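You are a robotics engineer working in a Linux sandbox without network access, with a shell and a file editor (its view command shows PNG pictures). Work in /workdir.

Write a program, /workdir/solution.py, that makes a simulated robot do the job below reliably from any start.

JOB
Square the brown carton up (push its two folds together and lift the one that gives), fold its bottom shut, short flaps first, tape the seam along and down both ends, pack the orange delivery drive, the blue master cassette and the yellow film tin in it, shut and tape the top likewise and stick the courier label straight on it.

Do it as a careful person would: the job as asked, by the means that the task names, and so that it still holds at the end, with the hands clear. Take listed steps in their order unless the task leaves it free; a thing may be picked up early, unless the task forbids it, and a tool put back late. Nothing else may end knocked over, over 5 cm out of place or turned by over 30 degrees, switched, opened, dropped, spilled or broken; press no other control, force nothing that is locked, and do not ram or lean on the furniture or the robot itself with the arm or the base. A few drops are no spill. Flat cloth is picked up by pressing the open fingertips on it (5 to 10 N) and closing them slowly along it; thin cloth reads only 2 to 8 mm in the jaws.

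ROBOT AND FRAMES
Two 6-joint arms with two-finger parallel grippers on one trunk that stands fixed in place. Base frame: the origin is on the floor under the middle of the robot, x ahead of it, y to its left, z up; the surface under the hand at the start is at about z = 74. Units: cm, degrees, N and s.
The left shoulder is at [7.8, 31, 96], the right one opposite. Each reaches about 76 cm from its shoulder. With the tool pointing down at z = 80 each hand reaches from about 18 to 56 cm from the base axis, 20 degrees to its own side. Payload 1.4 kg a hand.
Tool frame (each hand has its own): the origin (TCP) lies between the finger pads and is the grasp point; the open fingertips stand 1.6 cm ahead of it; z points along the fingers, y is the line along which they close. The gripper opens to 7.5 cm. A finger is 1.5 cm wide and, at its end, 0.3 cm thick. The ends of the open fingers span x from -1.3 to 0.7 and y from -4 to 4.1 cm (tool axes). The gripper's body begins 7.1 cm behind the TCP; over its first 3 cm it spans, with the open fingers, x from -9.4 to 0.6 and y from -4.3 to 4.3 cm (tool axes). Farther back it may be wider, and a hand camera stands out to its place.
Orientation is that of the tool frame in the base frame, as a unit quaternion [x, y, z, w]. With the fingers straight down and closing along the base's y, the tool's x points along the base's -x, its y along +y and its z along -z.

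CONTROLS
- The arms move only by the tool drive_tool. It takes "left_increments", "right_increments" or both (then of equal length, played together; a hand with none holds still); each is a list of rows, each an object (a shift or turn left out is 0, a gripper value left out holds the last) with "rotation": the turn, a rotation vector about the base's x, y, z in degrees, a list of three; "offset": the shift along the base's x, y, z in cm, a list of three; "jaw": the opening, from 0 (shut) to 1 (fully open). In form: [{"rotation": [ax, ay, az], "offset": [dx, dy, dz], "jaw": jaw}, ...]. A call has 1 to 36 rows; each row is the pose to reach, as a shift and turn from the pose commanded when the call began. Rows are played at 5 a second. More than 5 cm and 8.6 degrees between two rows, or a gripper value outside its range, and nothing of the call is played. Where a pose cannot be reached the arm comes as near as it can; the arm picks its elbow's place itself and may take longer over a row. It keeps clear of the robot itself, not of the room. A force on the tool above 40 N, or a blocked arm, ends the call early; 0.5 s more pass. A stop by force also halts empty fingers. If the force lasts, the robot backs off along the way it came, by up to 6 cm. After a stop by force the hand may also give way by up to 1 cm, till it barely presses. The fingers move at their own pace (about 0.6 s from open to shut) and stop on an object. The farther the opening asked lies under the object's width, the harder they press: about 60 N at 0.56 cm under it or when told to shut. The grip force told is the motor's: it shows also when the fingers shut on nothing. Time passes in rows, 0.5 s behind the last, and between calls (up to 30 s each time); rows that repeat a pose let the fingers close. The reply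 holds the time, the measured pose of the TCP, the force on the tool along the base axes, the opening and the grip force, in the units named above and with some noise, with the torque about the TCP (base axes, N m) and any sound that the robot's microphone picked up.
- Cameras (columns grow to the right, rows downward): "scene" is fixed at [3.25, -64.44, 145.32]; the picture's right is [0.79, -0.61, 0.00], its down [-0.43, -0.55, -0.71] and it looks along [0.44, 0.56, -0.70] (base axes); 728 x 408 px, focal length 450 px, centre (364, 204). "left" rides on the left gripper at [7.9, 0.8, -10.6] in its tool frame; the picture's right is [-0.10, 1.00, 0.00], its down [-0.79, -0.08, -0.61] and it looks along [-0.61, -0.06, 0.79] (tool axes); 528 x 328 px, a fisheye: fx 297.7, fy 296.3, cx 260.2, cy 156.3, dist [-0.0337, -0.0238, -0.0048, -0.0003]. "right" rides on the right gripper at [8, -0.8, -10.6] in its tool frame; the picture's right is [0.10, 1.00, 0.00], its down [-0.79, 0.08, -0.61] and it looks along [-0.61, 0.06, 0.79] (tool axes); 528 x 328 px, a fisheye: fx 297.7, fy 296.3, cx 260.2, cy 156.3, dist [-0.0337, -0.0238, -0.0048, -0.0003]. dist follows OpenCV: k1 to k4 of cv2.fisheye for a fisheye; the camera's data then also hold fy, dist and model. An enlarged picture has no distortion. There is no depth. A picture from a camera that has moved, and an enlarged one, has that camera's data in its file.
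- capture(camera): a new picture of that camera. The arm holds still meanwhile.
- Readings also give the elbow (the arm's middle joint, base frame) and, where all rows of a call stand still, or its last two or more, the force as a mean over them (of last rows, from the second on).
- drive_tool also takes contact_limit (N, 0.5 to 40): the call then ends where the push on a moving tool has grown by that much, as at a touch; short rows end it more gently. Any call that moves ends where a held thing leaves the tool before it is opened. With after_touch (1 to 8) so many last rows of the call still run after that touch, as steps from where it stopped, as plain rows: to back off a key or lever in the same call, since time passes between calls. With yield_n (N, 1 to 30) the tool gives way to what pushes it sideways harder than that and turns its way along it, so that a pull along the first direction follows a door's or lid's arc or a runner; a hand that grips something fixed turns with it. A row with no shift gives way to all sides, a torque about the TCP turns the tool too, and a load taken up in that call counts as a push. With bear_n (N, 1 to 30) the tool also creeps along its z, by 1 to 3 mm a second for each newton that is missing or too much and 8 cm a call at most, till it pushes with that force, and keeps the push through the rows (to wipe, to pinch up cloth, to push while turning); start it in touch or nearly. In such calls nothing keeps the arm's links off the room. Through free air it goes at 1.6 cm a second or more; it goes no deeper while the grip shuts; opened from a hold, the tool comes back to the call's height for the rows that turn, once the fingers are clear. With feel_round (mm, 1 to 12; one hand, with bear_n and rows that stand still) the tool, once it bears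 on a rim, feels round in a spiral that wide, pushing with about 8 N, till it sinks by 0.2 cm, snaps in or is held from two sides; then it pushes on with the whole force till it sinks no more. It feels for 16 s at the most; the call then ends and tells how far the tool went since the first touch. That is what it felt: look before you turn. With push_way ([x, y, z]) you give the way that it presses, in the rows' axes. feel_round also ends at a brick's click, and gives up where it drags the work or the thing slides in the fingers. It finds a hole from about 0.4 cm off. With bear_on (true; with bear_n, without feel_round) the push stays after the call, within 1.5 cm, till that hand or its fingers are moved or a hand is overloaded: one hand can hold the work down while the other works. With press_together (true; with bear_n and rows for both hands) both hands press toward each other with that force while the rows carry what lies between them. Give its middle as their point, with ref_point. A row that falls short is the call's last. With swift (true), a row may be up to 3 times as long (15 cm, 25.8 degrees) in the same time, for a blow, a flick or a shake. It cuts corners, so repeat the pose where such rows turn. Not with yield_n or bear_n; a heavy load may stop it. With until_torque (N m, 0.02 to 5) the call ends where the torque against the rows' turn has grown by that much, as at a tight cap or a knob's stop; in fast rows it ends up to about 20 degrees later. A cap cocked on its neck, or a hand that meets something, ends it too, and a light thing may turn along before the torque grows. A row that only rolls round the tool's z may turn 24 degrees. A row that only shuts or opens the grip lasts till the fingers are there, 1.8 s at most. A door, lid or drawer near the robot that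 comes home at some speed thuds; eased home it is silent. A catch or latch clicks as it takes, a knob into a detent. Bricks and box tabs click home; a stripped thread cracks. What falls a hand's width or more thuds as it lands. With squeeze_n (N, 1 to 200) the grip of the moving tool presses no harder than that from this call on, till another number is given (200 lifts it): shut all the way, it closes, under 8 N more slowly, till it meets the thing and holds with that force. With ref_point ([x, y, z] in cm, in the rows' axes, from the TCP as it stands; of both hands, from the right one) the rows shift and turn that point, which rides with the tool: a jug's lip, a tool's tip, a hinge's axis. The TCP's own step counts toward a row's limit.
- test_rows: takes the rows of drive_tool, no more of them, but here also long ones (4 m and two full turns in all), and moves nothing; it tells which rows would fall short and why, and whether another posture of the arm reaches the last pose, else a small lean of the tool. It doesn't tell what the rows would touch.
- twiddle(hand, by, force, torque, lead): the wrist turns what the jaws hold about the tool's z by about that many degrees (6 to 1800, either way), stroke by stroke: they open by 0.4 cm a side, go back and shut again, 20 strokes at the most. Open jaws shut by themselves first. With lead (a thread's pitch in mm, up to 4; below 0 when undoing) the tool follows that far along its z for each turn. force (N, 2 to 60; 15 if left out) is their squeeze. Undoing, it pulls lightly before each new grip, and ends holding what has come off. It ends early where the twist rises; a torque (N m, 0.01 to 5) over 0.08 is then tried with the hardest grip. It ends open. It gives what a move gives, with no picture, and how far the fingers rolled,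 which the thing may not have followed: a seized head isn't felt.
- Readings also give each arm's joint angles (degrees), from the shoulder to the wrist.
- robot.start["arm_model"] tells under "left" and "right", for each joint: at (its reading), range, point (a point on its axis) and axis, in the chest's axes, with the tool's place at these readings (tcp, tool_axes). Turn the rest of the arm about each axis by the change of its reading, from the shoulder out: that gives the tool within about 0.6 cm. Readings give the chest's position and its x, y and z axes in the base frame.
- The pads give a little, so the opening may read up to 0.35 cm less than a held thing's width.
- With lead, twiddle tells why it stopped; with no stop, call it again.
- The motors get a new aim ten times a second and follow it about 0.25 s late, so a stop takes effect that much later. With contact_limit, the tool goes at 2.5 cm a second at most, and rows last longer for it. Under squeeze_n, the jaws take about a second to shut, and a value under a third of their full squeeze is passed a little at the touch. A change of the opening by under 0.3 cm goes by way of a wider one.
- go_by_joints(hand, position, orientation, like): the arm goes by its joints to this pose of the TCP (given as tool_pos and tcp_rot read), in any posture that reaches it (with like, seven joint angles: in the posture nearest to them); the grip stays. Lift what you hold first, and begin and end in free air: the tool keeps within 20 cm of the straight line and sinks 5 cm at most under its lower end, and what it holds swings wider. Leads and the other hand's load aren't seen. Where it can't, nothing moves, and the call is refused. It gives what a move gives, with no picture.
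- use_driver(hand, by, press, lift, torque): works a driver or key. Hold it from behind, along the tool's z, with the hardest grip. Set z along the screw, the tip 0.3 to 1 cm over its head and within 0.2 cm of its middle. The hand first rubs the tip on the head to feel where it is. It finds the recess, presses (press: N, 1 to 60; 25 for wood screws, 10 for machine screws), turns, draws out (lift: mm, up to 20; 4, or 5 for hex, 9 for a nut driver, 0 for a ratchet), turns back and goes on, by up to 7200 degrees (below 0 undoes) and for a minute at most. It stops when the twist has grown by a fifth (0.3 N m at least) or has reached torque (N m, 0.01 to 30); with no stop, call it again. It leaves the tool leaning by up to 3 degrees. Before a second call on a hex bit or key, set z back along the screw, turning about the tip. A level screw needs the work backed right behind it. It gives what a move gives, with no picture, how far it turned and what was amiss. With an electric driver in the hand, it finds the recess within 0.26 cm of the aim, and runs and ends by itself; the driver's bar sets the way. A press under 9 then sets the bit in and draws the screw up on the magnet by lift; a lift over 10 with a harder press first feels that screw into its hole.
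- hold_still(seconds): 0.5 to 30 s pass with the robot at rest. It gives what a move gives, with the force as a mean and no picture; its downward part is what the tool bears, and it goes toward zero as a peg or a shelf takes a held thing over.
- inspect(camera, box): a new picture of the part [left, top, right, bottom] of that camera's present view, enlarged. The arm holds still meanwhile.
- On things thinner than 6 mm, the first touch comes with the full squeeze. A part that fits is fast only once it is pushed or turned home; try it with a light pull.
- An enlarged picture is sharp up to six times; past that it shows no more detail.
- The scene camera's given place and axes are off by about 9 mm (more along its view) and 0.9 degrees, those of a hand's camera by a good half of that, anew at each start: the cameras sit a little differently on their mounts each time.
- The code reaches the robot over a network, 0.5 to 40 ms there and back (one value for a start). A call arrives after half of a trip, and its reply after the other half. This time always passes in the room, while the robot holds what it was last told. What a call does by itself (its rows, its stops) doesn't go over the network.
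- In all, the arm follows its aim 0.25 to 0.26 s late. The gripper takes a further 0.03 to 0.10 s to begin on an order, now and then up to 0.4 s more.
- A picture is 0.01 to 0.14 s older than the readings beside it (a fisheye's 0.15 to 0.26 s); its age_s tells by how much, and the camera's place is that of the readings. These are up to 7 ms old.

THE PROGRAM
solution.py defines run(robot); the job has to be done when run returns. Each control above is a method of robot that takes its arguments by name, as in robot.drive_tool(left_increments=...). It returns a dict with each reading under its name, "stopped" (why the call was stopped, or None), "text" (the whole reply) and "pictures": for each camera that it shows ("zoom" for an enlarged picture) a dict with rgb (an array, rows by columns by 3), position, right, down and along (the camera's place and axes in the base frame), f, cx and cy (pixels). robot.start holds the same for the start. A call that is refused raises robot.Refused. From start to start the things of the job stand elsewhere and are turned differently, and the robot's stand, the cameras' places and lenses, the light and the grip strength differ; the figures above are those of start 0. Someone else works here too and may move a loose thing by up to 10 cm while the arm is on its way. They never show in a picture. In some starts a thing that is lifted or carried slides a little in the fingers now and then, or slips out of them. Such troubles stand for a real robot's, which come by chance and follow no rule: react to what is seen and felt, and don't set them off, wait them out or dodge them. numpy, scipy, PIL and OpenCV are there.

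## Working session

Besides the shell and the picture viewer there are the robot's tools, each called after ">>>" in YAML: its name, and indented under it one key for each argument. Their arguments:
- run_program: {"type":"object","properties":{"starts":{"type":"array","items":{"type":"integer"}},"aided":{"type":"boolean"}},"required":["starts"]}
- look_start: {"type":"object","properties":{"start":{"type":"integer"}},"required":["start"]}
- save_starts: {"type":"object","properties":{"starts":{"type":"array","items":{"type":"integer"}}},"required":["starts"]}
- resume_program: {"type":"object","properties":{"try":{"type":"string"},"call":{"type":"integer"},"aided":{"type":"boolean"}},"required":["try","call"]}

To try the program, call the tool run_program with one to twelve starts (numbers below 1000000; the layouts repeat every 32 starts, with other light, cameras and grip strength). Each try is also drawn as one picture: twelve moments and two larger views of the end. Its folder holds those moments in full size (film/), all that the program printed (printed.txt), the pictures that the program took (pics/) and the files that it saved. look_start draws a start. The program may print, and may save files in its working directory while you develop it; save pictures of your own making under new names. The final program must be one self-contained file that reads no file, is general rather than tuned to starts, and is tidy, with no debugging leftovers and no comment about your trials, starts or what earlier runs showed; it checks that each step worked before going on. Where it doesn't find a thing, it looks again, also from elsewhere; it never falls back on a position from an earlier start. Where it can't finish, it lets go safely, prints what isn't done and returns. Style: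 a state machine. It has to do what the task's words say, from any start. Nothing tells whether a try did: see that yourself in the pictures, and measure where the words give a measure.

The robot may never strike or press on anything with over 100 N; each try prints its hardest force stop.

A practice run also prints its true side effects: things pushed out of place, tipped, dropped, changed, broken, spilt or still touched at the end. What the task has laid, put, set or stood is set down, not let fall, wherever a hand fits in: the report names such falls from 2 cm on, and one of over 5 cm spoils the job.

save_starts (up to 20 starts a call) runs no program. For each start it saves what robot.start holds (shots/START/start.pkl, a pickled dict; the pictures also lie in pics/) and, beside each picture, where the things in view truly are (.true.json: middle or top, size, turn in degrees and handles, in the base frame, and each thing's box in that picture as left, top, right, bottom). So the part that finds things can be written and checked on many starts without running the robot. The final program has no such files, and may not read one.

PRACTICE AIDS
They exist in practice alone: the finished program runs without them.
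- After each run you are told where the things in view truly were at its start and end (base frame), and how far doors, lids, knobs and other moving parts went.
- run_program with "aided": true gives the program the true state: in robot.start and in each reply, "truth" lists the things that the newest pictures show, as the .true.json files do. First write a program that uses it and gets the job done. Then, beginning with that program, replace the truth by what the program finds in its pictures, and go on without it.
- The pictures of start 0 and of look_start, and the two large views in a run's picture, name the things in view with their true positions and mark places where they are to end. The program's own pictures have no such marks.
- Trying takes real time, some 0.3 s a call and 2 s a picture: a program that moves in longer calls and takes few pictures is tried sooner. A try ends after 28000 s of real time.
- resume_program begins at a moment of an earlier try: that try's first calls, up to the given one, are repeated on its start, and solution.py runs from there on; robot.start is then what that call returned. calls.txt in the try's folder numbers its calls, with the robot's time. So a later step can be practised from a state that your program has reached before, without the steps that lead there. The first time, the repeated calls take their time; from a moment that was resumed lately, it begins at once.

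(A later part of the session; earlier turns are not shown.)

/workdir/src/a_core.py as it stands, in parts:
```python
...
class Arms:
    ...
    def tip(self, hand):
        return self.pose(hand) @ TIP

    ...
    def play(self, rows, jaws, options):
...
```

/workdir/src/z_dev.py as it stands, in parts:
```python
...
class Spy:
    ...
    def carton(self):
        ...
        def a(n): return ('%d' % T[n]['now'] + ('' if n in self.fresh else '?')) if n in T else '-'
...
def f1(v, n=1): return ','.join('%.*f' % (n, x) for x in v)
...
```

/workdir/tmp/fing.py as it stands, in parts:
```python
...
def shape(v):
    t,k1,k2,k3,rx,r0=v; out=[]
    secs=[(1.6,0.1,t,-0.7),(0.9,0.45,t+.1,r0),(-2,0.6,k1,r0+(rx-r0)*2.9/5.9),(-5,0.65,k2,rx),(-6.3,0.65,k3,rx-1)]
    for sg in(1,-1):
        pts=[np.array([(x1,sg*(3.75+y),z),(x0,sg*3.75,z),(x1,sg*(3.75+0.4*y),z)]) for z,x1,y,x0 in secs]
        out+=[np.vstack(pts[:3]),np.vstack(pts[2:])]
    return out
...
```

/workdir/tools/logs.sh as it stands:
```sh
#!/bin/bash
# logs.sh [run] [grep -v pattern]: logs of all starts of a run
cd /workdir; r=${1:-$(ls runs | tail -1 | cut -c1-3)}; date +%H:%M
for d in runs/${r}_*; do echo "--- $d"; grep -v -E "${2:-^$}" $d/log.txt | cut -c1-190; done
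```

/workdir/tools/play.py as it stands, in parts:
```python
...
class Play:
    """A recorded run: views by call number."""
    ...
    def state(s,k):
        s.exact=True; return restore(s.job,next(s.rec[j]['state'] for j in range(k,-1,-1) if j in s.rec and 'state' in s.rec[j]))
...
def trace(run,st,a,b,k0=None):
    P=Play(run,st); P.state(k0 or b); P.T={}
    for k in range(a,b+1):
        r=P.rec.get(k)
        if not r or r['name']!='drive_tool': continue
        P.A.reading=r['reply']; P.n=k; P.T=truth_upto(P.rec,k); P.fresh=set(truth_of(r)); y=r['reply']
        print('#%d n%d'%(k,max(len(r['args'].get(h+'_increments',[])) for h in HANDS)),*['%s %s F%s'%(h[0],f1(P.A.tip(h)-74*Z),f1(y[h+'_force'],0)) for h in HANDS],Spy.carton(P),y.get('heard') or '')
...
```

>>> run_program:
  starts: [0,1,3,4,6,7,9,10]
  aided: true

```text
start 0: the program ran to its end; ended at 750 s after 499 calls; force stops 0; side effects: cc carton back top is still touched; cc carton front top is still touched; cc gun is still touched; picture: runs/071_start0/film.png
truly, at the start (base frame, cm): brown carton middle [39.5, -16.2, 74.2], turned -121.0 degrees; orange delivery drive middle [34.5, 9.1, 75.0], turned -132.0 degrees; brown carton inside top [35.9, -14.0, 80.8], turned -121.0 degrees; blue master cassette middle [55.0, -1.7, 74.8], turned 68.0 degrees; yellow film tin middle [45.7, 2.4, 75.0], turned -41.0 degrees; courier label middle [58.1, 12.9, 81.5], turned -97.0 degrees; brown carton left wall middle [41.3, -13.2, 74.8], turned to 2.0 degrees (shut 90.0, open 0.0); brown carton back wall middle [32.8, -27.3, 75.0], turned to 178.0 degrees (shut 90.0, open 0.0); brown carton front top flap middle [46.5, -20.4, 74.2], turned to 0.0 degrees (shut 90.0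, open 0.0); brown carton left top flap middle [48.0, -17.2, 74.8], turned to 0.0 degrees (shut 90.0, open 0.0); brown carton front bottom flap middle [32.6, -12.0, 74.2], turned to 0.0 degrees (shut 90.0, open 0.0); yellow t-shirt middle [47.8, 56.3, 77.2], its own corners (two of the hem, then the upper outer ends) [[45.4, 53.6, 74.1], [46.4, 59.4, 74.1], [44.9, 65.4, 74.1], [52.4, 51.6, 74.1]], the middle of its top edge [49.0, 58.0, 79.8], 20% lying open; brown carton left bottom flap middle [34.7, -9.2, 74.8], turned to 0.0 degrees (shut 90.0, open 0.0); brown carton back top flap middle [39.8, -31.5, 75.0], turned to 0.0 degrees (shut 90.0, open 0.0); brown carton back bottom flap middle [25.9, -23.1, 75.0], turned to 0.0 degrees (shut 90.0, open 0.0); brown carton right wall middle [31.0, -30.4, 74.4], turned to 2.0 degrees (shut 90.0, open 0.0)
truly, at the end (base frame, cm): brown carton middle [45.9, 1.9, 79.0], turned -26.0 degrees; courier label middle [58.1, 12.9, 81.5], turned -97.0 degrees; brown carton left top flap middle [37.1, -1.1, 83.4], turned to 90.6 degrees (shut 90.0, open 0.0); brown carton front top flap middle [44.4, -1.1, 83.8], turned to 90.4 degrees (shut 90.0, open 0.0); brown carton back top flap middle [42.1, -7.4, 83.8], turned to 90.4 degrees (shut 90.0, open 0.0); brown carton left wall middle [34.1, 0.2, 79.0], turned to 87.0 degrees (shut 90.0, open 0.0); red tape gun middle [53.9, -8.8, 101.4], turned -28.0 degrees; brown carton back wall middle [40.6, -10.4, 79.0], turned to 93.0 degrees (shut 90.0, open 0.0); brown carton right top flap middle [49.3, -7.4, 83.3], turned to 92.2 degrees (shut 90.0, open 0.0); brown carton back bottom flap middle [42.1, -7.4, 74.2], turned to 90.1 degrees (shut 90.0, open 0.0); brown carton right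 wall middle [52.4, -8.7, 79.0], turned to 87.0 degrees (shut 90.0, open 0.0); label feeder middle [61.4, 12.5, 77.7], turned -97.0 degrees; carton leaflet middle [72.9, -21.5, 87.3], turned -90.0 degrees
truly, parts that move: brown carton left wall turns from 90 (shut) to 0 (open) degrees: 2 at the start, 2 to 88.7 on the way, 87 at the end; brown carton back wall turns from 90 (shut) to 0 (open) degrees: 178 at the start, 91.4 to 178 on the way, 93 at the end; brown carton front top flap turns from 90 (shut) to 0 (open) degrees: 0 at the start, -1.6 to 90.4 on the way, 90.4 at the end; brown carton left top flap turns from 90 (shut) to 0 (open) degrees: 0 at the start, 0 to 158 on the way, 90.6 at the end; brown carton front bottom flap turns from 90 (shut) to 0 (open) degrees: 0 at the start, -2.5 to 90.8 on the way, 90.2 at the end; brown carton left bottom flap turns from 90 (shut) to 0 (open) degrees: 0 at the start, 0 to 158 on the way, 91.5 at the end; brown carton back top flap turns from 90 (shut) to 0 (open) degrees: 0 at the start, -0.3 to 90.5 on the way, 90.4 at the end; brown carton back bottom flap turns from 90 (shut) to 0 (open) degrees: 0 at the start, -1.9 to 90.8 on the way, 90.1 at the end

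start 1: the program ran to its end; ended at 426 s after 289 calls; force stops 0; side effects: cc carton back bottom is still touched; cc carton front bottom is still touched; cc gun is still touched; picture: runs/071_start1/film.png
truly, at the start (base frame, cm): brown carton middle [38.0, -11.9, 74.2], turned -103.0 degrees; orange delivery drive middle [31.9, 6.8, 75.0], turned -97.0 degrees; brown carton inside top [33.9, -11.0, 80.8], turned -103.0 degrees; blue master cassette middle [43.5, 7.5, 74.8], turned 37.0 degrees; yellow film tin middle [38.3, 23.0, 75.0], turned -98.0 degrees; courier label middle [58.1, 11.6, 81.5], turned -97.0 degrees; brown carton left bottom flap middle [31.2, -6.8, 74.8], turned to 0.0 degrees (shut 90.0, open 0.0); brown carton front bottom flap middle [30.0, -10.1, 74.2], turned to 0.0 degrees (shut 90.0, open 0.0); brown carton left wall middle [38.7, -8.5, 74.8], turned to 2.0 degrees (shut 90.0, open 0.0); brown carton back bottom flap middle [27.2, -22.8, 75.0], turned to 0.0 degrees (shut 90.0, open 0.0); brown carton right bottom flap middle [26.8, -26.3, 74.4], turned to -0.0 degrees (shut 90.0, open 0.0); brown carton back wall middle [35.1, -24.6, 75.0], turned to 178.0 degrees (shut 90.0, open 0.0); brown carton left top flap middle [46.3, -10.2, 74.8], turned to 0.0 degrees (shut 90.0, open 0.0); brown carton right wall middle [34.3, -28.0, 74.4], turned to 2.0 degrees (shut 90.0, open 0.0); brown carton front top flap middle [45.9, -13.7, 74.2], turned to 0.0 degrees (shut 90.0, open 0.0); label feeder middle [61.4, 11.2, 77.7], turned -97.0 degrees
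truly, at the end (base frame, cm): brown carton middle [46.3, 0.1, 85.4], turned 154.0 degrees; orange delivery drive middle [33.0, 45.2, 75.0], turned -64.0 degrees; brown carton inside top [43.3, -5.9, 89.6], turned 154.0 degrees; blue master cassette middle [45.8, 44.4, 74.8], turned 87.0 degrees; yellow film tin middle [38.3, 23.0, 75.0], turned -98.0 degrees; courier label middle [58.1, 11.6, 81.5], turned -97.0 degrees; brown carton right bottom flap middle [36.7, -2.8, 89.1], turned to 102.1 degrees (shut 90.0, open 0.0); brown carton right wall middle [33.9, -1.2, 85.4], turned to 87.0 degrees (shut 90.0, open 0.0); brown carton back bottom flap middle [41.2, -8.6, 90.2], turned to 90.8 degrees (shut 90.0, open 0.0); brown carton front bottom flap middle [44.8, -2.8, 90.2], turned to 90.6 degrees (shut 90.0, open 0.0); red tape gun middle [54.3, -10.4, 107.6], turned -32.0 degrees; brown carton back wall middle [39.8, -11.5, 85.4], turned to 93.0 degrees (shut 90.0, open 0.0); brown carton left bottom flap middle [49.3, -8.6, 89.3], turned to 99.2 degrees (shut 90.0, open 0.0); brown carton right top flap middle [33.9, -1.2, 77.6], turned to -0.0 degrees (shut 90.0, open 0.0); brown carton front top flap middle [46.3, 0.2, 77.3], turned to -0.4 degrees (shut 90.0, open 0.0); brown carton back top flap middle [39.9, -11.4, 77.3], turned to 3.0 degrees (shut 90.0, open 0.0)
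truly, parts that move: brown carton left bottom flap turns from 90 (shut) to 0 (open) degrees: 0 at the start, 0 to 159.3 on the way, 99.2 at the end; brown carton front bottom flap turns from 90 (shut) to 0 (open) degrees: 0 at the start, -1.5 to 90.8 on the way, 90.6 at the end; brown carton left wall turns from 90 (shut) to 0 (open) degrees: 2 at the start, 2 to 92.8 on the way, 87 at the end; brown carton back bottom flap turns from 90 (shut) to 0 (open) degrees: 0 at the start, -1.5 to 90.9 on the way, 90.8 at the end; brown carton right bottom flap turns from 90 (shut) to 0 (open) degrees: -0 at the start, -0 to 157.6 on the way, 102.1 at the end; brown carton back wall turns from 90 (shut) to 0 (open) degrees: 178 at the start, 87.2 to 178 on the way, 93 at the end; brown carton left top flap turns from 90 (shut) to 0 (open) degrees: 0 at the start, 0 to 0 on the way, 0 at the end; brown carton right wall turns from 90 (shut) to 0 (open) degrees: 2 at the start, 2 to 92.8 on the way, 87 at the end

start 3: the program ran to its end; ended at 490 s after 381 calls; force stops 1, the hardest at 40 N; side effects: cc gun is still touched; picture: runs/071_start3/film.png
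truly, at the start (base frame, cm): brown carton middle [37.7, -13.8, 74.2], turned -84.0 degrees; orange delivery drive middle [43.4, 7.9, 75.0], turned -42.0 degrees; brown carton inside top [33.5, -14.2, 80.8], turned -84.0 degrees; blue master cassette middle [49.4, 21.2, 74.8], turned -108.0 degrees; yellow film tin middle [61.1, -10.7, 75.0], turned -32.0 degrees; courier label middle [58.8, 19.6, 81.5], turned -76.0 degrees; brown carton back bottom flap middle [31.1, -27.6, 75.0], turned to 0.0 degrees (shut 90.0, open 0.0); brown carton back wall middle [39.1, -26.7, 75.0], turned to 178.0 degrees (shut 90.0, open 0.0); brown carton front bottom flap middle [29.6, -14.7, 74.2], turned to 0.0 degrees (shut 90.0, open 0.0); brown carton right bottom flap middle [31.8, -31.0, 74.4], turned to -0.0 degrees (shut 90.0, open 0.0); brown carton left bottom flap middle [29.6, -11.1, 74.8], turned to 0.0 degrees (shut 90.0, open 0.0); brown carton right wall middle [39.5, -30.2, 74.4], turned to 2.0 degrees (shut 90.0, open 0.0); brown carton left wall middle [37.3, -10.3, 74.8], turned to 2.0 degrees (shut 90.0, open 0.0); brown carton back top flap middle [47.2, -25.8, 75.0], turned to 0.0 degrees (shut 90.0, open 0.0); brown carton front top flap middle [45.8, -12.8, 74.2], turned to 0.0 degrees (shut 90.0, open 0.0); brown carton right top flap middle [47.2, -29.3, 74.4], turned to -0.0 degrees (shut 90.0, open 0.0)
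truly, at the end (base frame, cm): brown carton middle [36.7, -6.8, 85.4], turned -42.0 degrees; orange delivery drive middle [44.4, 46.3, 75.0], turned 0.0 degrees; brown carton inside top [41.1, -1.8, 89.6], turned -42.0 degrees; blue master cassette middle [49.6, 37.1, 74.8], turned -142.0 degrees; yellow film tin middle [46.4, 27.9, 75.0], turned 8.0 degrees; courier label middle [58.8, 19.6, 81.5], turned -76.0 degrees; brown carton back bottom flap middle [43.9, 0.2, 90.2], turned to 90.7 degrees (shut 90.0, open 0.0); red tape gun middle [30.9, 8.6, 104.1], turned -43.0 degrees; brown carton back wall middle [46.1, 2.7, 85.4], turned to 93.0 degrees (shut 90.0, open 0.0); brown carton left bottom flap middle [36.2, 2.5, 89.3], turned to 98.2 degrees (shut 90.0, open 0.0); brown carton right bottom flap middle [46.6, -6.6, 89.2], turned to 101.0 degrees (shut 90.0, open 0.0); brown carton front bottom flap middle [38.9, -4.3, 90.2], turned to 90.5 degrees (shut 90.0, open 0.0); brown carton left wall middle [33.8, 4.8, 85.4], turned to 87.0 degrees (shut 90.0, open 0.0); brown carton right wall middle [49.0, -8.9, 85.4], turned to 87.0 degrees (shut 90.0, open 0.0); brown carton back top flap middle [46.1, 2.7, 77.3], turned to 0.5 degrees (shut 90.0, open 0.0); brown carton left top flap middle [33.8, 4.8, 77.7], turned to 0.0 degrees (shut 90.0, open 0.0)
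truly, parts that move: brown carton back bottom flap turns from 90 (shut) to 0 (open) degrees: 0 at the start, -1.4 to 90.8 on the way, 90.7 at the end; brown carton back wall turns from 90 (shut) to 0 (open) degrees: 178 at the start, 93 to 178 on the way, 93 at the end; brown carton front bottom flap turns from 90 (shut) to 0 (open) degrees: 0 at the start, -2.3 to 90.8 on the way, 90.5 at the end; brown carton right bottom flap turns from 90 (shut) to 0 (open) degrees: -0 at the start, -0 to 158.7 on the way, 101 at the end; brown carton left bottom flap turns from 90 (shut) to 0 (open) degrees: 0 at the start, 0 to 157.8 on the way, 98.2 at the end; brown carton right wall turns from 90 (shut) to 0 (open) degrees: 2 at the start, 2 to 87 on the way, 87 at the end; brown carton left wall turns from 90 (shut) to 0 (open) degrees: 2 at the start, 2 to 87 on the way, 87 at the end; brown carton back top flap turns from 90 (shut) to 0 (open) degrees: 0 at the start, -0.3 to 1.9 on the way, 0.5 at the end

start 4: the program ran to its end; ended at 821 s after 588 calls; force stops 0; side effects: none; picture: runs/071_start4/film.png
truly, at the start (base frame, cm): brown carton middle [46.0, -0.9, 74.2], turned -86.0 degrees; orange delivery drive middle [39.8, 16.9, 75.0], turned -102.0 degrees; brown carton inside top [41.8, -1.2, 80.8], turned -86.0 degrees; blue master cassette middle [61.8, 4.5, 74.8], turned -85.0 degrees; yellow film tin middle [60.2, 14.8, 75.0], turned -172.0 degrees; courier label middle [68.3, 21.5, 81.5], turned -88.0 degrees; brown carton back bottom flap middle [38.8, -14.4, 75.0], turned to 0.0 degrees (shut 90.0, open 0.0); brown carton right bottom flap middle [39.5, -17.9, 74.4], turned to -0.0 degrees (shut 90.0, open 0.0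); brown carton front bottom flap middle [37.8, -1.5, 74.2], turned to 0.0 degrees (shut 90.0, open 0.0); brown carton left bottom flap middle [38.0, 2.0, 74.8], turned to 0.0 degrees (shut 90.0, open 0.0); brown carton back wall middle [46.9, -13.8, 75.0], turned to 178.0 degrees (shut 90.0, open 0.0); brown carton right wall middle [47.2, -17.4, 74.4], turned to 2.0 degrees (shut 90.0, open 0.0); brown carton left wall middle [45.7, 2.6, 74.8], turned to 2.0 degrees (shut 90.0, open 0.0); brown carton back top flap middle [55.0, -13.2, 75.0], turned to 0.0 degrees (shut 90.0, open 0.0); brown carton right top flap middle [54.9, -16.8, 74.4], turned to -0.0 degrees (shut 90.0, open 0.0); brown carton front top flap middle [54.1, -0.3, 74.2], turned to 0.0 degrees (shut 90.0, open 0.0)
truly, at the end (base frame, cm): brown carton middle [41.4, -10.6, 79.0], turned 153.0 degrees; courier label middle [44.8, -4.6, 84.0], turned -116.0 degrees; red tape gun middle [53.4, -41.1, 76.9], turned 4.0 degrees; brown carton front top flap middle [43.0, -7.7, 83.8], turned to 90.3 degrees (shut 90.0, open 0.0); brown carton right top flap middle [38.1, -1.3, 83.2], turned to 93.1 degrees (shut 90.0, open 0.0); brown carton left wall middle [53.3, -9.1, 79.0], turned to 87.0 degrees (shut 90.0, open 0.0); brown carton back top flap middle [45.4, -1.4, 83.8], turned to 90.4 degrees (shut 90.0, open 0.0); brown carton right wall middle [35.1, 0.1, 79.0], turned to 87.0 degrees (shut 90.0, open 0.0); yellow t-shirt middle [57.8, 61.3, 77.2], its own corners (two of the hem, then the upper outer ends) [[55.4, 58.6, 74.1], [56.4, 64.4, 74.1], [54.9, 70.4, 74.1], [62.4, 56.6, 74.1]], the middle of its top edge [59.0, 63.0, 79.8], 20% lying open; brown carton back wall middle [46.9, 1.6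, 79.0], turned to 93.0 degrees (shut 90.0, open 0.0)
truly, parts that move: brown carton back bottom flap turns from 90 (shut) to 0 (open) degrees: 0 at the start, -0.8 to 90.8 on the way, 90 at the end; brown carton right bottom flap turns from 90 (shut) to 0 (open) degrees: -0 at the start, -0 to 157.5 on the way, 97.6 at the end; brown carton front bottom flap turns from 90 (shut) to 0 (open) degrees: 0 at the start, -1.8 to 90.8 on the way, 90 at the end; brown carton left bottom flap turns from 90 (shut) to 0 (open) degrees: 0 at the start, 0 to 158.3 on the way, 89.9 at the end; brown carton back wall turns from 90 (shut) to 0 (open) degrees: 178 at the start, 89.8 to 178 on the way, 93 at the end; brown carton right wall turns from 90 (shut) to 0 (open) degrees: 2 at the start, 2 to 90.2 on the way, 87 at the end; brown carton left wall turns from 90 (shut) to 0 (open) degrees: 2 at the start, 2 to 90.2 on the way, 87 at the end; brown carton back top flap turns from 90 (shut) to 0 (open) degrees: 0 at the start, -3.3 to 90.5 on the way, 90.4 at the end

start 6: the program ran to its end; ended at 247 s after 209 calls; force stops 1, the hardest at 40 N; side effects: none; picture: runs/071_start6/film.png
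truly, at the start (base frame, cm): brown carton middle [47.1, -2.8, 74.2], turned -85.0 degrees; orange delivery drive middle [34.3, 20.8, 75.0], turned 9.0 degrees; brown carton inside top [42.9, -3.2, 80.8], turned -85.0 degrees; blue master cassette middle [48.5, 30.5, 74.8], turned 48.0 degrees; yellow film tin middle [45.0, 14.4, 75.0], turned 175.0 degrees; courier label middle [62.4, 26.8, 81.5], turned -116.0 degrees; brown carton back bottom flap middle [40.2, -16.5, 75.0], turned to 0.0 degrees (shut 90.0, open 0.0); brown carton front bottom flap middle [39.0, -3.5, 74.2], turned to 0.0 degrees (shut 90.0, open 0.0); brown carton left bottom flap middle [39.1, 0.0, 74.8], turned to 0.0 degrees (shut 90.0, open 0.0); brown carton back wall middle [48.3, -15.7, 75.0], turned to 178.0 degrees (shut 90.0, open 0.0); brown carton left wall middle [46.8, 0.7, 74.8], turned to 2.0 degrees (shut 90.0, open 0.0); brown carton back top flap middle [56.4, -15.0, 75.0], turned to 0.0 degrees (shut 90.0, open 0.0); brown carton front top flap middle [55.2, -2.1, 74.2], turned to 0.0 degrees (shut 90.0, open 0.0); brown carton left top flap middle [54.5, 1.4, 74.8], turned to 0.0 degrees (shut 90.0, open 0.0); red tape gun middle [50.1, -31.9, 76.9], turned 6.0 degrees; yellow t-shirt middle [52.8, 66.3, 77.2], its own corners (two of the hem, then the upper outer ends) [[50.4, 63.6, 74.1], [51.4, 69.4, 74.1], [49.9, 75.4, 74.1], [57.4, 61.6, 74.1]], the middle of its top edge [54.0, 68.0, 79.8], 20% lying open
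truly, at the end (base frame, cm): brown carton middle [44.3, -2.7, 74.2], turned -84.0 degrees; orange delivery drive middle [34.3, 20.8, 75.0], turned 9.0 degrees; brown carton inside top [40.1, -3.2, 80.8], turned -84.0 degrees; blue master cassette middle [48.5, 30.5, 74.8], turned 48.0 degrees; yellow film tin middle [46.5, 46.8, 75.0], turned -141.0 degrees; courier label middle [62.4, 26.8, 81.5], turned -116.0 degrees; brown carton left wall middle [43.9, 0.8, 74.8], turned to 2.0 degrees (shut 90.0, open 0.0); brown carton left bottom flap middle [36.2, 0.0, 74.8], turned to 0.0 degrees (shut 90.0, open 0.0); brown carton left top flap middle [51.6, 1.6, 74.8], turned to 0.0 degrees (shut 90.0, open 0.0); brown carton front bottom flap middle [36.2, -3.6, 74.2], turned to 0.2 degrees (shut 90.0, open 0.0); brown carton front top flap middle [52.4, -1.9, 74.2], turned to 0.0 degrees (shut 90.0, open 0.0); brown carton right bottom flap middle [38.3, -19.9, 74.4], turned to 0.2 degrees (shut 90.0, open 0.0); brown carton back bottom flap middle [37.5, -16.5, 75.0], turned to 0.0 degrees (shut 90.0, open 0.0); brown carton right wall middle [46.0, -19.1, 74.4], turned to 2.0 degrees (shut 90.0, open 0.0); red tape gun middle [50.2, -32.3, 76.9], turned 3.0 degrees; brown carton back wall middle [45.6, -15.6, 75.0], turned to 178.0 degrees (shut 90.0, open 0.0)
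truly, parts that move: brown carton back bottom flap turns from 90 (shut) to 0 (open) degrees: 0 at the start, 0 to 0 on the way, 0 at the end; brown carton front bottom flap turns from 90 (shut) to 0 (open) degrees: 0 at the start, 0 to 0.2 on the way, 0.2 at the end; brown carton left bottom flap turns from 90 (shut) to 0 (open) degrees: 0 at the start, 0 to 0 on the way, 0 at the end; brown carton back wall turns from 90 (shut) to 0 (open) degrees: 178 at the start, 178 to 178 on the way, 178 at the end; brown carton left wall turns from 90 (shut) to 0 (open) degrees: 2 at the start, 2 to 2 on the way, 2 at the end; brown carton back top flap turns from 90 (shut) to 0 (open) degrees: 0 at the start, 0 to 0 on the way, 0 at the end; brown carton front top flap turns from 90 (shut) to 0 (open) degrees: 0 at the start, 0 to 0 on the way, 0 at the end; brown carton left top flap turns from 90 (shut) to 0 (open) degrees: 0 at the start, 0 to 0 on the way, 0 at the end

start 7: the program ran to its end; ended at 262 s after 241 calls; force stops 2, the hardest at 40 N; side effects: none; picture: runs/071_start7/film.png
truly, at the start (base frame, cm): brown carton middle [38.5, -2.8, 74.2], turned -79.0 degrees; orange delivery drive middle [51.6, 28.0, 75.0], turned -88.0 degrees; brown carton inside top [34.4, -3.6, 80.8], turned -79.0 degrees; blue master cassette middle [37.4, 24.3, 74.8], turned -139.0 degrees; yellow film tin middle [60.0, 6.1, 75.0], turned -176.0 degrees; courier label middle [59.3, 22.2, 81.5], turned -86.0 degrees; brown carton front bottom flap middle [30.5, -4.3, 74.2], turned to 0.0 degrees (shut 90.0, open 0.0); brown carton back bottom flap middle [32.9, -17.1, 75.0], turned to 0.0 degrees (shut 90.0, open 0.0); brown carton left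 bottom flap middle [30.2, -0.8, 74.8], turned to 0.0 degrees (shut 90.0, open 0.0); brown carton back wall middle [40.9, -15.5, 75.0], turned to 178.0 degrees (shut 90.0, open 0.0); brown carton left wall middle [37.8, 0.7, 74.8], turned to 2.0 degrees (shut 90.0, open 0.0); brown carton right bottom flap middle [34.0, -20.4, 74.4], turned to -0.0 degrees (shut 90.0, open 0.0); brown carton right wall middle [41.6, -19.0, 74.4], turned to 2.0 degrees (shut 90.0, open 0.0); brown carton front top flap middle [46.5, -1.2, 74.2], turned to 0.0 degrees (shut 90.0, open 0.0); brown carton left top flap middle [45.4, 2.1, 74.8], turned to 0.0 degrees (shut 90.0, open 0.0); brown carton back top flap middle [48.9, -14.0, 75.0], turned to 0.0 degrees (shut 90.0, open 0.0)
truly, at the end (base frame, cm): brown carton middle [45.0, -2.3, 74.2], turned -89.0 degrees; orange delivery drive middle [50.2, 40.1, 75.0], turned -80.0 degrees; brown carton inside top [40.8, -2.4, 80.8], turned -89.0 degrees; blue master cassette middle [38.6, 46.4, 74.8], turned -101.0 degrees; yellow film tin middle [50.7, 28.9, 75.0], turned -161.0 degrees; courier label middle [59.3, 22.2, 81.5], turned -86.0 degrees; brown carton left wall middle [44.9, 1.2, 74.8], turned to 2.0 degrees (shut 90.0, open 0.0); brown carton right wall middle [45.2, -18.8, 74.4], turned to 2.0 degrees (shut 90.0, open 0.0); red tape gun middle [48.8, -36.5, 76.9], turned 1.0 degrees; brown carton left bottom flap middle [37.2, 1.1, 74.8], turned to 0.0 degrees (shut 90.0, open 0.0); brown carton right bottom flap middle [37.5, -18.9, 74.4], turned to 0.1 degrees (shut 90.0, open 0.0); brown carton left top flap middle [52.7, 1.3, 74.8], turned to 0.0 degrees (shut 90.0, open 0.0); brown carton right top flap middle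 [52.9, -18.7, 74.4], turned to -0.0 degrees (shut 90.0, open 0.0); brown carton back wall middle [45.1, -15.3, 75.0], turned to 178.0 degrees (shut 90.0, open 0.0); brown carton front bottom flap middle [36.8, -2.4, 74.2], turned to 0.1 degrees (shut 90.0, open 0.0); brown carton back bottom flap middle [37.0, -15.4, 75.0], turned to 0.0 degrees (shut 90.0, open 0.0)
truly, parts that move: brown carton front bottom flap turns from 90 (shut) to 0 (open) degrees: 0 at the start, 0 to 0.1 on the way, 0.1 at the end; brown carton back bottom flap turns from 90 (shut) to 0 (open) degrees: 0 at the start, 0 to 0 on the way, 0 at the end; brown carton left bottom flap turns from 90 (shut) to 0 (open) degrees: 0 at the start, 0 to 0 on the way, 0 at the end; brown carton back wall turns from 90 (shut) to 0 (open) degrees: 178 at the start, 178 to 178 on the way, 178 at the end; brown carton left wall turns from 90 (shut) to 0 (open) degrees: 2 at the start, 2 to 2 on the way, 2 at the end; brown carton right bottom flap turns from 90 (shut) to 0 (open) degrees: -0 at the start, -0 to 0.1 on the way, 0.1 at the end; brown carton right wall turns from 90 (shut) to 0 (open) degrees: 2 at the start, 2 to 2 on the way, 2 at the end; brown carton front top flap turns from 90 (shut) to 0 (open) degrees: 0 at the start, 0 to 0 on the way, 0 at the end

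start 9: the program ran to its end; ended at 730 s after 523 calls; force stops 0; side effects: none; picture: runs/071_start9/film.png
truly, at the start (base frame, cm): orange delivery drive middle [35.0, 22.5, 75.0], turned -117.0 degrees; brown carton inside top [45.0, -4.2, 80.8], turned -92.0 degrees; blue master cassette middle [48.9, 22.3, 74.8], turned -39.0 degrees; yellow film tin middle [45.8, 11.6, 75.0], turned -80.0 degrees; courier label middle [61.9, 17.4, 81.5], turned -53.0 degrees; brown carton back bottom flap middle [40.6, -17.1, 75.0], turned to 0.0 degrees (shut 90.0, open 0.0); brown carton right bottom flap middle [40.9, -20.6, 74.4], turned to -0.0 degrees (shut 90.0, open 0.0); brown carton front bottom flap middle [41.1, -4.1, 74.2], turned to 0.0 degrees (shut 90.0, open 0.0); brown carton left bottom flap middle [41.6, -0.6, 74.8], turned to 0.0 degrees (shut 90.0, open 0.0); brown carton back wall middle [48.8, -17.4, 75.0], turned to 178.0 degrees (shut 90.0, open 0.0); brown carton right wall middle [48.6, -20.9, 74.4], turned to 2.0 degrees (shut 90.0, open 0.0); brown carton left wall middle [49.3, -0.9, 74.8], turned to 2.0 degrees (shut 90.0, open 0.0); brown carton back top flap middle [56.9, -17.7, 75.0], turned to 0.0 degrees (shut 90.0, open 0.0); label feeder middle [64.5, 19.4, 77.7], turned -53.0 degrees; brown carton right top flap middle [56.4, -21.2, 74.4], turned to -0.0 degrees (shut 90.0, open 0.0); brown carton front top flap middle [57.3, -4.7, 74.2], turned to 0.0 degrees (shut 90.0, open 0.0)
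truly, at the end (base frame, cm): brown carton middle [40.9, -10.1, 79.0], turned 155.0 degrees; courier label middle [44.6, -4.0, 84.0], turned -113.0 degrees; red tape gun middle [47.1, -39.3, 76.9], turned 3.0 degrees; brown carton front top flap middle [42.3, -7.1, 83.8], turned to 90.3 degrees (shut 90.0, open 0.0); yellow t-shirt middle [52.8, 61.3, 77.2], its own corners (two of the hem, then the upper outer ends) [[50.4, 58.6, 74.1], [51.4, 64.4, 74.1], [49.9, 70.4, 74.1], [57.4, 56.6, 74.1]], the middle of its top edge [54.0, 63.0, 79.8], 20% lying open; brown carton front bottom flap middle [42.3, -7.1, 74.2], turned to 90.0 degrees (shut 90.0, open 0.0); brown carton right top flap middle [37.3, -0.9, 83.3], turned to 92.7 degrees (shut 90.0, open 0.0); brown carton left wall middle [52.7, -8.3, 79.0], turned to 87.0 degrees (shut 90.0, open 0.0); brown carton back top flap middle [44.6, -0.8, 83.8], turned to 90.4 degrees (shut 90.0, open 0.0); brown carton right wall middle [34.2, 0.4, 79.0], turned to 87.0 degrees (shut 90.0, open 0.0); brown carton back wall middle [46.0, 2.2, 79.0], turned to 93.0 degrees (shut 90.0, open 0.0); label feeder middle [64.5, 19.4, 77.7], turned -53.0 degrees
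truly, parts that move: brown carton back bottom flap turns from 90 (shut) to 0 (open) degrees: 0 at the start, -0.8 to 91 on the way, 90 at the end; brown carton right bottom flap turns from 90 (shut) to 0 (open) degrees: -0 at the start, -0 to 158.1 on the way, 91.5 at the end; brown carton front bottom flap turns from 90 (shut) to 0 (open) degrees: 0 at the start, -1.4 to 90.9 on the way, 90 at the end; brown carton left bottom flap turns from 90 (shut) to 0 (open) degrees: 0 at the start, 0 to 158.5 on the way, 89.9 at the end; brown carton back wall turns from 90 (shut) to 0 (open) degrees: 178 at the start, 87.2 to 178 on the way, 93 at the end; brown carton right wall turns from 90 (shut) to 0 (open) degrees: 2 at the start, 2 to 92.8 on the way, 87 at the end; brown carton left wall turns from 90 (shut) to 0 (open) degrees: 2 at the start, 2 to 92.8 on the way, 87 at the end; brown carton back top flap turns from 90 (shut) to 0 (open) degrees: 0 at the start, -1.6 to 90.5 on the way, 90.4 at the end

start 10: the program ran to its end; ended at 271 s after 252 calls; force stops 2, the hardest at 40 N; side effects: none; picture: runs/071_start10/film.png
truly, at the start (base frame, cm): brown carton middle [42.6, -16.1, 74.2], turned -70.0 degrees; orange delivery drive middle [39.6, 14.1, 75.0], turned -82.0 degrees; brown carton inside top [38.6, -17.5, 80.8], turned -70.0 degrees; blue master cassette middle [52.8, 25.6, 74.8], turned -83.0 degrees; yellow film tin middle [35.1, 1.7, 75.0], turned 42.0 degrees; courier label middle [56.1, 7.6, 81.5], turned -92.0 degrees; brown carton left bottom flap middle [34.1, -15.4, 74.8], turned to 0.0 degrees (shut 90.0, open 0.0); brown carton front bottom flap middle [34.9, -18.8, 74.2], turned to 0.0 degrees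 (shut 90.0, open 0.0); brown carton left wall middle [41.4, -12.8, 74.8], turned to 2.0 degrees (shut 90.0, open 0.0); brown carton back bottom flap middle [39.3, -31.0, 75.0], turned to 0.0 degrees (shut 90.0, open 0.0); brown carton back wall middle [46.9, -28.3, 75.0], turned to 178.0 degrees (shut 90.0, open 0.0); brown carton left top flap middle [48.7, -10.2, 74.8], turned to 0.0 degrees (shut 90.0, open 0.0); brown carton front top flap middle [50.2, -13.3, 74.2], turned to 0.0 degrees (shut 90.0, open 0.0); brown carton back top flap middle [54.6, -25.6, 75.0], turned to 0.0 degrees (shut 90.0, open 0.0); red tape gun middle [45.9, -45.0, 76.9], turned 0.0 degrees; yellow t-shirt middle [52.8, 56.3, 77.2], its own corners (two of the hem, then the upper outer ends) [[50.4, 53.6, 74.1], [51.4, 59.4, 74.1], [49.9, 65.4, 74.1], [57.4, 51.6, 74.1]], the middle of its top edge [54.0, 58.0, 79.8], 20% lying open
truly, at the end (base frame, cm): brown carton middle [40.4, -8.3, 74.2], turned -89.0 degrees; orange delivery drive middle [45.1, 46.9, 75.0], turned -56.0 degrees; brown carton inside top [36.2, -8.3, 80.8], turned -89.0 degrees; blue master cassette middle [51.2, 35.7, 74.8], turned -70.0 degrees; yellow film tin middle [33.2, 46.7, 75.0], turned 118.0 degrees; courier label middle [56.1, 7.6, 81.5], turned -92.0 degrees; brown carton left wall middle [40.3, -4.8, 74.8], turned to 2.0 degrees (shut 90.0, open 0.0); brown carton right wall middle [40.6, -24.8, 74.4], turned to 2.0 degrees (shut 90.0, open 0.0); brown carton left bottom flap middle [32.6, -4.9, 74.8], turned to 0.0 degrees (shut 90.0, open 0.0); brown carton left top flap middle [48.1, -4.6, 74.8], turned to 0.0 degrees (shut 90.0, open 0.0); red tape gun middle [45.9, -45.0, 76.9], turned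 0.0 degrees; brown carton right bottom flap middle [32.9, -24.9, 74.4], turned to 0.1 degrees (shut 90.0, open 0.0); brown carton back wall middle [40.6, -21.3, 75.0], turned to 178.0 degrees (shut 90.0, open 0.0); brown carton front bottom flap middle [32.3, -8.4, 74.2], turned to 0.1 degrees (shut 90.0, open 0.0); brown carton front top flap middle [48.5, -8.2, 74.2], turned to 0.1 degrees (shut 90.0, open 0.0); brown carton back bottom flap middle [32.5, -21.4, 75.0], turned to 0.0 degrees (shut 90.0, open 0.0)
truly, parts that move: brown carton left bottom flap turns from 90 (shut) to 0 (open) degrees: 0 at the start, 0 to 0 on the way, 0 at the end; brown carton front bottom flap turns from 90 (shut) to 0 (open) degrees: 0 at the start, 0 to 0.1 on the way, 0.1 at the end; brown carton left wall turns from 90 (shut) to 0 (open) degrees: 2 at the start, 2 to 2 on the way, 2 at the end; brown carton back bottom flap turns from 90 (shut) to 0 (open) degrees: 0 at the start, 0 to 0 on the way, 0 at the end; brown carton back wall turns from 90 (shut) to 0 (open) degrees: 178 at the start, 178 to 178 on the way, 178 at the end; brown carton left top flap turns from 90 (shut) to 0 (open) degrees: 0 at the start, 0 to 0 on the way, 0 at the end; brown carton front top flap turns from 90 (shut) to 0 (open) degrees: 0 at the start, 0 to 0.1 on the way, 0.1 at the end; brown carton back top flap turns from 90 (shut) to 0 (open) degrees: 0 at the start, 0 to 0 on the way, 0 at the end
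```

```bash
cd /workdir && tools/logs.sh 071 '== |ROOM|heard: snap|  front|LACK|^#[0-9]+ t[0-9]+  ' | cut -c1-130
```

```text
10:00
--- runs/071_start0
!! #198 tape: the tape gun's roller does not show over the seam
  #238 sight shift 0.1 roller 8.7,0.1,3.2
  #248 on the far end .x..x
  #259 along the seam .xxx
  #268 along the seam xxxxxxx
  #286 on the near end .xx..x..
   ['-3.6,0.9,-3.3 t0']
   ['-3.7,0.8,-3.3 t0', '5.4,1.2,-3.1 t2']
   ['-3.7,0.8,-3.3 t0', '5.4,1.2,-3.1 t1', '-1.1,1.2,-1.3 t2']
!! #457 tape: the tape gun's roller does not show over the seam
  #475 see carton  0.80 err 0.6,0.3,-0.0,0.4,64.8
!! #498 tape: the tape gun's roller does not show over the seam
!! #499 Not done: tape and the steps after it.
cpu 59
--- runs/071_start1
  #152 see carton  0.68 err 0.9,0.4,-0.3,-0.2,-32.5
  #189 sight shift -0.2 roller 8.7,0.5,3.2
  #198 on the far end ..x.x
  #208 along the seam .x..
!! #208 tape: the tape did not take along the seam
  #225 see carton  0.84 err 0.8,0.6,-0.2,-0.1,27.2
!! #248 tape: the tape gun's roller does not show over the seam
!! #288 tape: the tape gun's roller does not show over the seam
!! #289 Not done: tape and the steps after it.
cpu 40
--- runs/071_start10
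  #49 see tin  0.47 err 0.2,-0.1,-0.0
!! #161 clear: the master cassette could not be slid within reach
  #219 stopped: stopped in row 6 (left hand): the force on the tool passed its limit at 40 N (the readings are from after the stop
!! #219 square_up: stopped in row 6 (left hand): the force on the tool passed its limit at 40 N (the readings are from after the s
  #251 stopped: stopped in row 5 (left hand): the force on the tool passed its limit at 40 N (the readings are from after the stop
!! #251 square_up: stopped in row 5 (left hand): the force on the tool passed its limit at 40 N (the readings are from after the s
!! #252 Not done: square_up and the steps after it.
cpu 31
--- runs/071_start3
  #69 see cassette NO 0.39 err 1.8,-0.7,88.5
  #72 see cassette NO 0.07 err 1.5,-5.5,3.2
  #77 see cassette NO 0.08 err 1.7,-5.1,-1.2
  #82 see cassette NO 0.04 err -3.9,-14.5,28.5
  #179 stopped: stopped in row 7 (left hand): the force on the tool passed its limit at 40 N (the readings are from after the stop
!! #179 square_up: stopped in row 7 (left hand): the force on the tool passed its limit at 40 N (the readings are from after the s
  #299 sight shift 0.0 roller 9.0,0.4,3.6
  #309 on the far end ..x..
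!! #309 tape: the tape did not take on the far end
  #349 sight shift -0.7 roller 9.0,1.1,3.7
  #359 on the far end .x..x
  #370 along the seam ..xx
  #379 along the seam xxxxxxx
  #380 left hand out of reach, approached as far as the arm can: row 6 (row 6: the arm would meet the other arm; short by 0.7 cm a
  #380 the left forearm leant on something, up to 12 N
!! #380 tape: a pose was out of reach
!! #381 Not done: tape and the steps after it.
cpu 47
--- runs/071_start4
  #197 sight shift -1.6 roller 8.8,1.8,3.2
  #208 on the far end .x..x
  #218 along the seam ..x.
!! #218 tape: the tape did not take along the seam
  #235 see carton  0.76 err 0.3,0.3,0.2,-0.4,-23.2
  #258 sight shift -0.3 roller 8.8,0.5,3.1
  #268 on the far end .x..x
  #278 along the seam ..xx
  #287 along the seam xxxxxxx
  #305 on the near end x.x..x..
  #319 see carton  0.79 err 0.2,0.3,0.2,-0.2,-21.1
   ['3.3,-0.9,-3.1 t6']
   ['3.2,-0.9,-3.1 t6', '-5.8,-1.3,-2.6 t8']
   ['3.2,-0.9,-3.2 t5', '-5.8,-1.3,-2.6 t8', '0.6,-1.2,-1.6 t5']
  #486 sight shift -0.2 roller 8.8,0.5,3.4
  #495 on the far end xx..x
  #505 along the seam .xxx
  #514 along the seam xxxxxxx
  #531 on the near end x.x...x
  #545 see carton  0.85 err 0.2,-0.3,0.0,0.5,27.7
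  #570 see carton  0.85 err 0.2,-0.3,0.1,0.5,27.7
cpu 55
--- runs/071_start6
  #97 stopped: stopped in row 7 (left hand): the force on the tool passed its limit at 40 N (the readings are from after the stop)
!! #97 square_up: stopped in row 7 (left hand): the force on the tool passed its limit at 40 N (the readings are from after the st
!! #157 square_up: the carton did not open
!! #208 square_up: the carton did not open
!! #209 Not done: square_up and the steps after it.
cpu 29
--- runs/071_start7
!! #138 clear: the delivery drive could not be slid within reach
  #198 stopped: stopped in row 8 (left hand): the force on the tool passed its limit at 40 N (the readings are from after the stop
!! #198 square_up: stopped in row 8 (left hand): the force on the tool passed its limit at 40 N (the readings are from after the s
  #240 stopped: stopped in row 6 (left hand): the force on the tool passed its limit at 40 N (the readings are from after the stop
!! #240 square_up: stopped in row 6 (left hand): the force on the tool passed its limit at 40 N (the readings are from after the s
!! #241 Not done: square_up and the steps after it.
cpu 31
--- runs/071_start9
  #197 sight shift -0.0 roller 8.7,0.1,3.3
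  #207 on the far end .x..x
  #217 along the seam ..xx
  #229 along the seam xxxxxxx
  #249 on the near end .xx...x.
   ['3.4,-1.1,-2.9 t8']
   ['3.4,-1.1,-2.9 t8', '-5.7,-1.2,-2.6 t8']
   ['3.4,-1.1,-2.9 t8', '-5.8,-1.2,-2.6 t8', '0.6,-1.2,-1.5 t8']
  #416 sight shift -0.9 roller 8.7,1.0,3.2
  #425 on the far end x.x.x
  #435 along the seam .xxx
  #447 along the seam xxxxxx.
  #466 on the near end .x.x...
cpu 55
```

```bash
cd /workdir; ls runs/071_start9/film | tail -4; grep -E '==' runs/071_start9/log.txt | sed -E 's/ [LR]\[[^|]*\|//g' | cut -c1-110; python3 - <<'E'
exec(open('/workdir/tools/play.py').read())
for st,k in ((10,219),(10,251),(3,179),(6,97),(7,198),(7,240)):
    P=Play(71,st); P.state(k)
    for j in (k-1,k):
        y=P.rec[j]['reply']; P.A.reading=y; print(st,j,len(P.rec[j]['args']['left_increments']),'L',f1(P.A.tip('left')-74*Z),'F',f1(y['left_force'],0),'q',f1(y['left_joint angles'],0),'R',f1(P.A.tip('right')-74*Z))
E
```

```text
08_496s.png
09_574s.png
10_667s.png
11_730s.png
#53 t59 == survey  box 49.0,-10.9,74.6 y-2 r0 p90 th2
#53 t59 == plan  box 49.0,-10.9,74.6 y-2 r0 p90 th2
#78 t89 == clear  box 49.0,-10.9,74.6 y-2 r0 p90 th2
#105 t119 == lay_out  box 45.2,-8.0,74.6 y1 r0 p90 th2
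#122 t148 == square_up  box 45.3,-7.7,78.8 y2 r0 p90 th44
#135 t175 == stand_up  box 41.7,0.8,85.4 y7 r-0 p180 th86 bot 54/38/-1/0 top 0/0/1/0
#147 t193 == short_flaps  box 41.8,0.1,85.4 y6 r-0 p180 th87 bot 110/111/-1/0
#168 t228 == long_flaps  box 43.8,-5.3,85.4 y62 r0 p180 th87 bot 104/104/90/90 top 0/0/2/-1
#191 t258 == take_gun  true 30.3,-18.3,-4.7 a92|  box 43.8,-5.3,85.4 y62 r0 p180 th87 bot 104/103/90/90 top 0/
#250 t328 == tape  true -16.5,0.9,-3.7 a33|  box 43.9,-5.4,85.4 y62 r0 p180 th87 bot 100/101/90/90 top 0/0/1/-
#263 t354 == lay_gun_down  box 43.9,-5.3,85.4 y62 r0 p180 th87 bot 100/101/90/90 top 0/0/1/-1
#275 t380 == turn_over  box 45.2,-5.4,79.0 y-89 r-0 p0 th87 bot 100?/101/90/90 top 0/1/1/1
#315 t434 == pack  box 38.1,2.6,79.0 y-29 r0 p-0 th87 bot 93/100?/90/90 top 0/1/1/0
#341 t470 == pack  box 38.1,2.6,79.0 y-29 r0 p-0 th87 bot 93/97?/90/90 top 0/1/1/0
#367 t504 == pack  box 38.1,2.6,79.0 y-29 r0 p-0 th87 bot 93/97?/90/90 top 0/1/1/0
#379 t524 == short_flaps  box 38.0,2.6,79.0 y-29 r0 p0 th87 bot 90/97?/90/90 top 93/95/0/0
#400 t560 == long_flaps  box 43.4,-3.9,79.0 y-115 r0 p0 th87 bot 90/91/90/90 top 93/94/90/89
#410 t574 == take_gun  true 30.9,-20.9,1.6 a91|  box 43.4,-3.9,79.0 y-115 r0 p0 th87 bot 89/91/90/90 top 93/94
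#467 t641 == tape  true -16.2,-0.2,-3.8 a33|  box 43.4,-3.9,79.0 y-115 r-0 p0 th87 bot 89?/91?/90/90? top 90/9
#480 t667 == lay_gun_down  box 43.4,-4.0,79.0 y-115 r0 p-0 th87 bot 89?/91?/90?/90? top 90/93/90/90
#487 t680 == take_label  box 43.5,-4.0,79.0 y-115 r0 p-0 th87 bot 89?/91?/90?/90 top 90/93/90/90
#505 t708 == stick_label  box 43.4,-4.0,79.0 y-115 r0 p-0 th87 bot 89?/91?/90?/90? top 90/92/90/90
#523 t730 == tidy  box 43.4,-3.9,79.0 y-115 r-0 p0 th87 bot 89?/91?/90/90? top 90/92/90/90
10 218 4 L 40.2,4.0,-0.0 F -4,2,5 q 18,46,0,115,-8,47,31 R 39.4,-33.0,1.0
10 219 8 L 40.7,2.3,0.6 F -0,0,1 q 20,46,0,113,-10,47,34 R 39.4,-32.8,1.1
10 250 4 L 40.0,3.2,0.0 F -3,0,3 q 19,46,0,115,-10,46,32 R 39.7,-34.0,1.1
10 251 8 L 40.5,2.2,0.7 F -1,0,0 q 20,46,0,114,-11,46,35 R 39.7,-33.8,1.2
3 178 4 L 45.0,11.5,-0.2 F -2,3,3 q 6,52,0,100,17,41,15 R 43.9,-26.2,1.1
3 179 8 L 45.2,10.5,0.3 F -3,1,1 q 7,52,0,100,16,41,20 R 43.8,-26.2,1.2
6 96 4 L 44.3,11.5,0.0 F -4,2,4 q 6,50,0,104,9,42,14 R 43.8,-24.5,2.6
6 97 8 L 44.9,9.5,0.6 F -0,-1,0 q 9,50,0,104,5,43,19 R 43.7,-23.8,2.9
7 197 4 L 42.3,9.4,-0.1 F -2,1,2 q 10,47,0,112,-3,45,22 R 44.3,-26.2,2.1
7 198 8 L 43.1,6.7,-0.1 F 1,0,0 q 14,48,0,110,-6,47,28 R 44.3,-25.6,2.3
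7 239 4 L 44.0,9.2,-0.1 F 3,2,3 q 10,50,0,104,6,44,18 R 44.0,-26.7,2.0
7 240 8 L 44.1,7.9,0.4 F -0,-0,1 q 11,50,0,104,4,43,21 R 44.0,-26.3,2.3
```

```bash
cd /workdir && python3 - <<'E'
import cv2,numpy as np
im=cv2.imread('runs/071_start9/film.png'); print(im.shape); h,w=im.shape[:2]
cv2.imwrite('tmp/a.png',cv2.resize(im[int(h*.6):],None,fx=1000/w,fy=1000/w,interpolation=cv2.INTER_AREA))
E
```

```text
(1000, 1280, 3)
```

View /workdir/tmp/a.png

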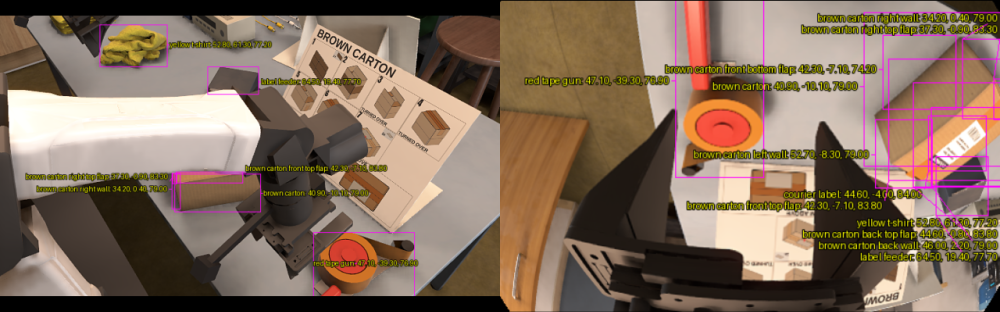

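```bash
cd /workdir && grep -hE 'front|ROOM' runs/071_start{6,7}/log.txt | cut -c1-110 | head; python3 - <<'E'
exec(open('/workdir/tools/play.py').read())
for st,a,b in ((6,93,96),(6,144,150),(7,194,197)):
    P=Play(71,st); P.state(b); print(st,f1(P.job.carton.values)); trace(71,st,a,b)
trace(71,9,108,114)
E
```

```text
  front 28 flat 44,1 tape 44,-5 -28 pack 38,3 60
  front 28 flat 44,-1 tape 44,-5 -28 pack 38,3 60
6 45.2,-0.0,91.0,2.3
#94 n8 l 44.8,11.3,4.7 F1,-0,2 r 28.1,-14.7,19.1 F-0,0,-0 box 45.2,-6.5,74.6 y1 r0 p90 th2 
#95 n6 l 44.8,11.3,4.7 F0,-0,1 r 43.9,-24.8,4.8 F-3,1,0 box 45.2,-6.5,74.6 y1 r0 p90 th2 
#96 n4 l 44.3,11.5,0.0 F-4,2,4 r 43.8,-24.5,2.6 F-3,0,10 box 45.2,-6.5,74.6 y1 r0 p90 th2 
6 44.7,0.1,91.8,2.3
#144 n9 l 32.4,6.4,23.3 F-2,3,-2 r 43.5,-24.7,12.3 F0,0,-1 box 44.9,-9.9,74.6 y5 r0 p90 th2 
#145 n7 l 32.4,6.4,23.3 F0,-0,0 r 32.6,-16.8,23.7 F4,2,2 box 44.9,-9.9,74.6 y5 r0 p90 th2 
7 44.1,-1.9,92.9,2.2
#195 n8 l 43.1,9.2,4.1 F2,-0,2 r 28.4,-15.9,19.5 F1,2,0 box 44.6,-8.2,74.6 y3 r0 p90 th2 
#196 n6 l 43.0,9.1,4.1 F1,-0,0 r 44.3,-26.4,5.1 F-2,1,2 box 44.6,-8.2,74.6 y3 r0 p90 th2 
#197 n4 l 42.3,9.4,-0.1 F-2,1,2 r 44.3,-26.2,2.1 F-3,1,7 box 44.6,-8.2,74.6 y3 r0 p90 th2 
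#108 n4 l 44.9,9.9,0.3 F-3,1,4 r 44.9,-27.2,0.7 F-1,-2,6 box 45.2,-8.0,74.6 y1 r0 p90 th2 
#109 n8 l 45.2,6.7,0.4 F-1,6,3 r 44.8,-26.7,0.7 F-2,-3,2 box 45.2,-9.4,74.6 y2 r0 p90 th2 
#110 n10 l 45.2,6.7,0.4 F0,4,3 r 44.7,-25.9,7.0 F0,-4,-2 box 45.3,-9.1,77.7 y1 r-11 p90 th2 
#111 n4 l 45.2,6.7,0.4 F-1,7,4 r 44.6,-25.8,7.2 F1,-8,0 box 45.3,-9.0,77.8 y1 r-11 p90 th2 
#112 n4 l 45.2,6.6,0.4 F-1,10,5 r 44.6,-25.6,7.4 F0,-9,2 box 45.3,-9.0,77.9 y1 r-10 p90 th5 
#113 n4 l 45.2,6.6,0.4 F-1,11,6 r 44.4,-23.7,8.3 F2,-9,3 box 45.1,-8.1,78.4 y1 r0 p90 th38 
#114 n4 l 45.2,6.5,0.4 F-2,14,6 r 44.3,-22.2,9.7 F1,-10,6 box 45.1,-7.3,79.2 y1 r0 p90 th48 
```

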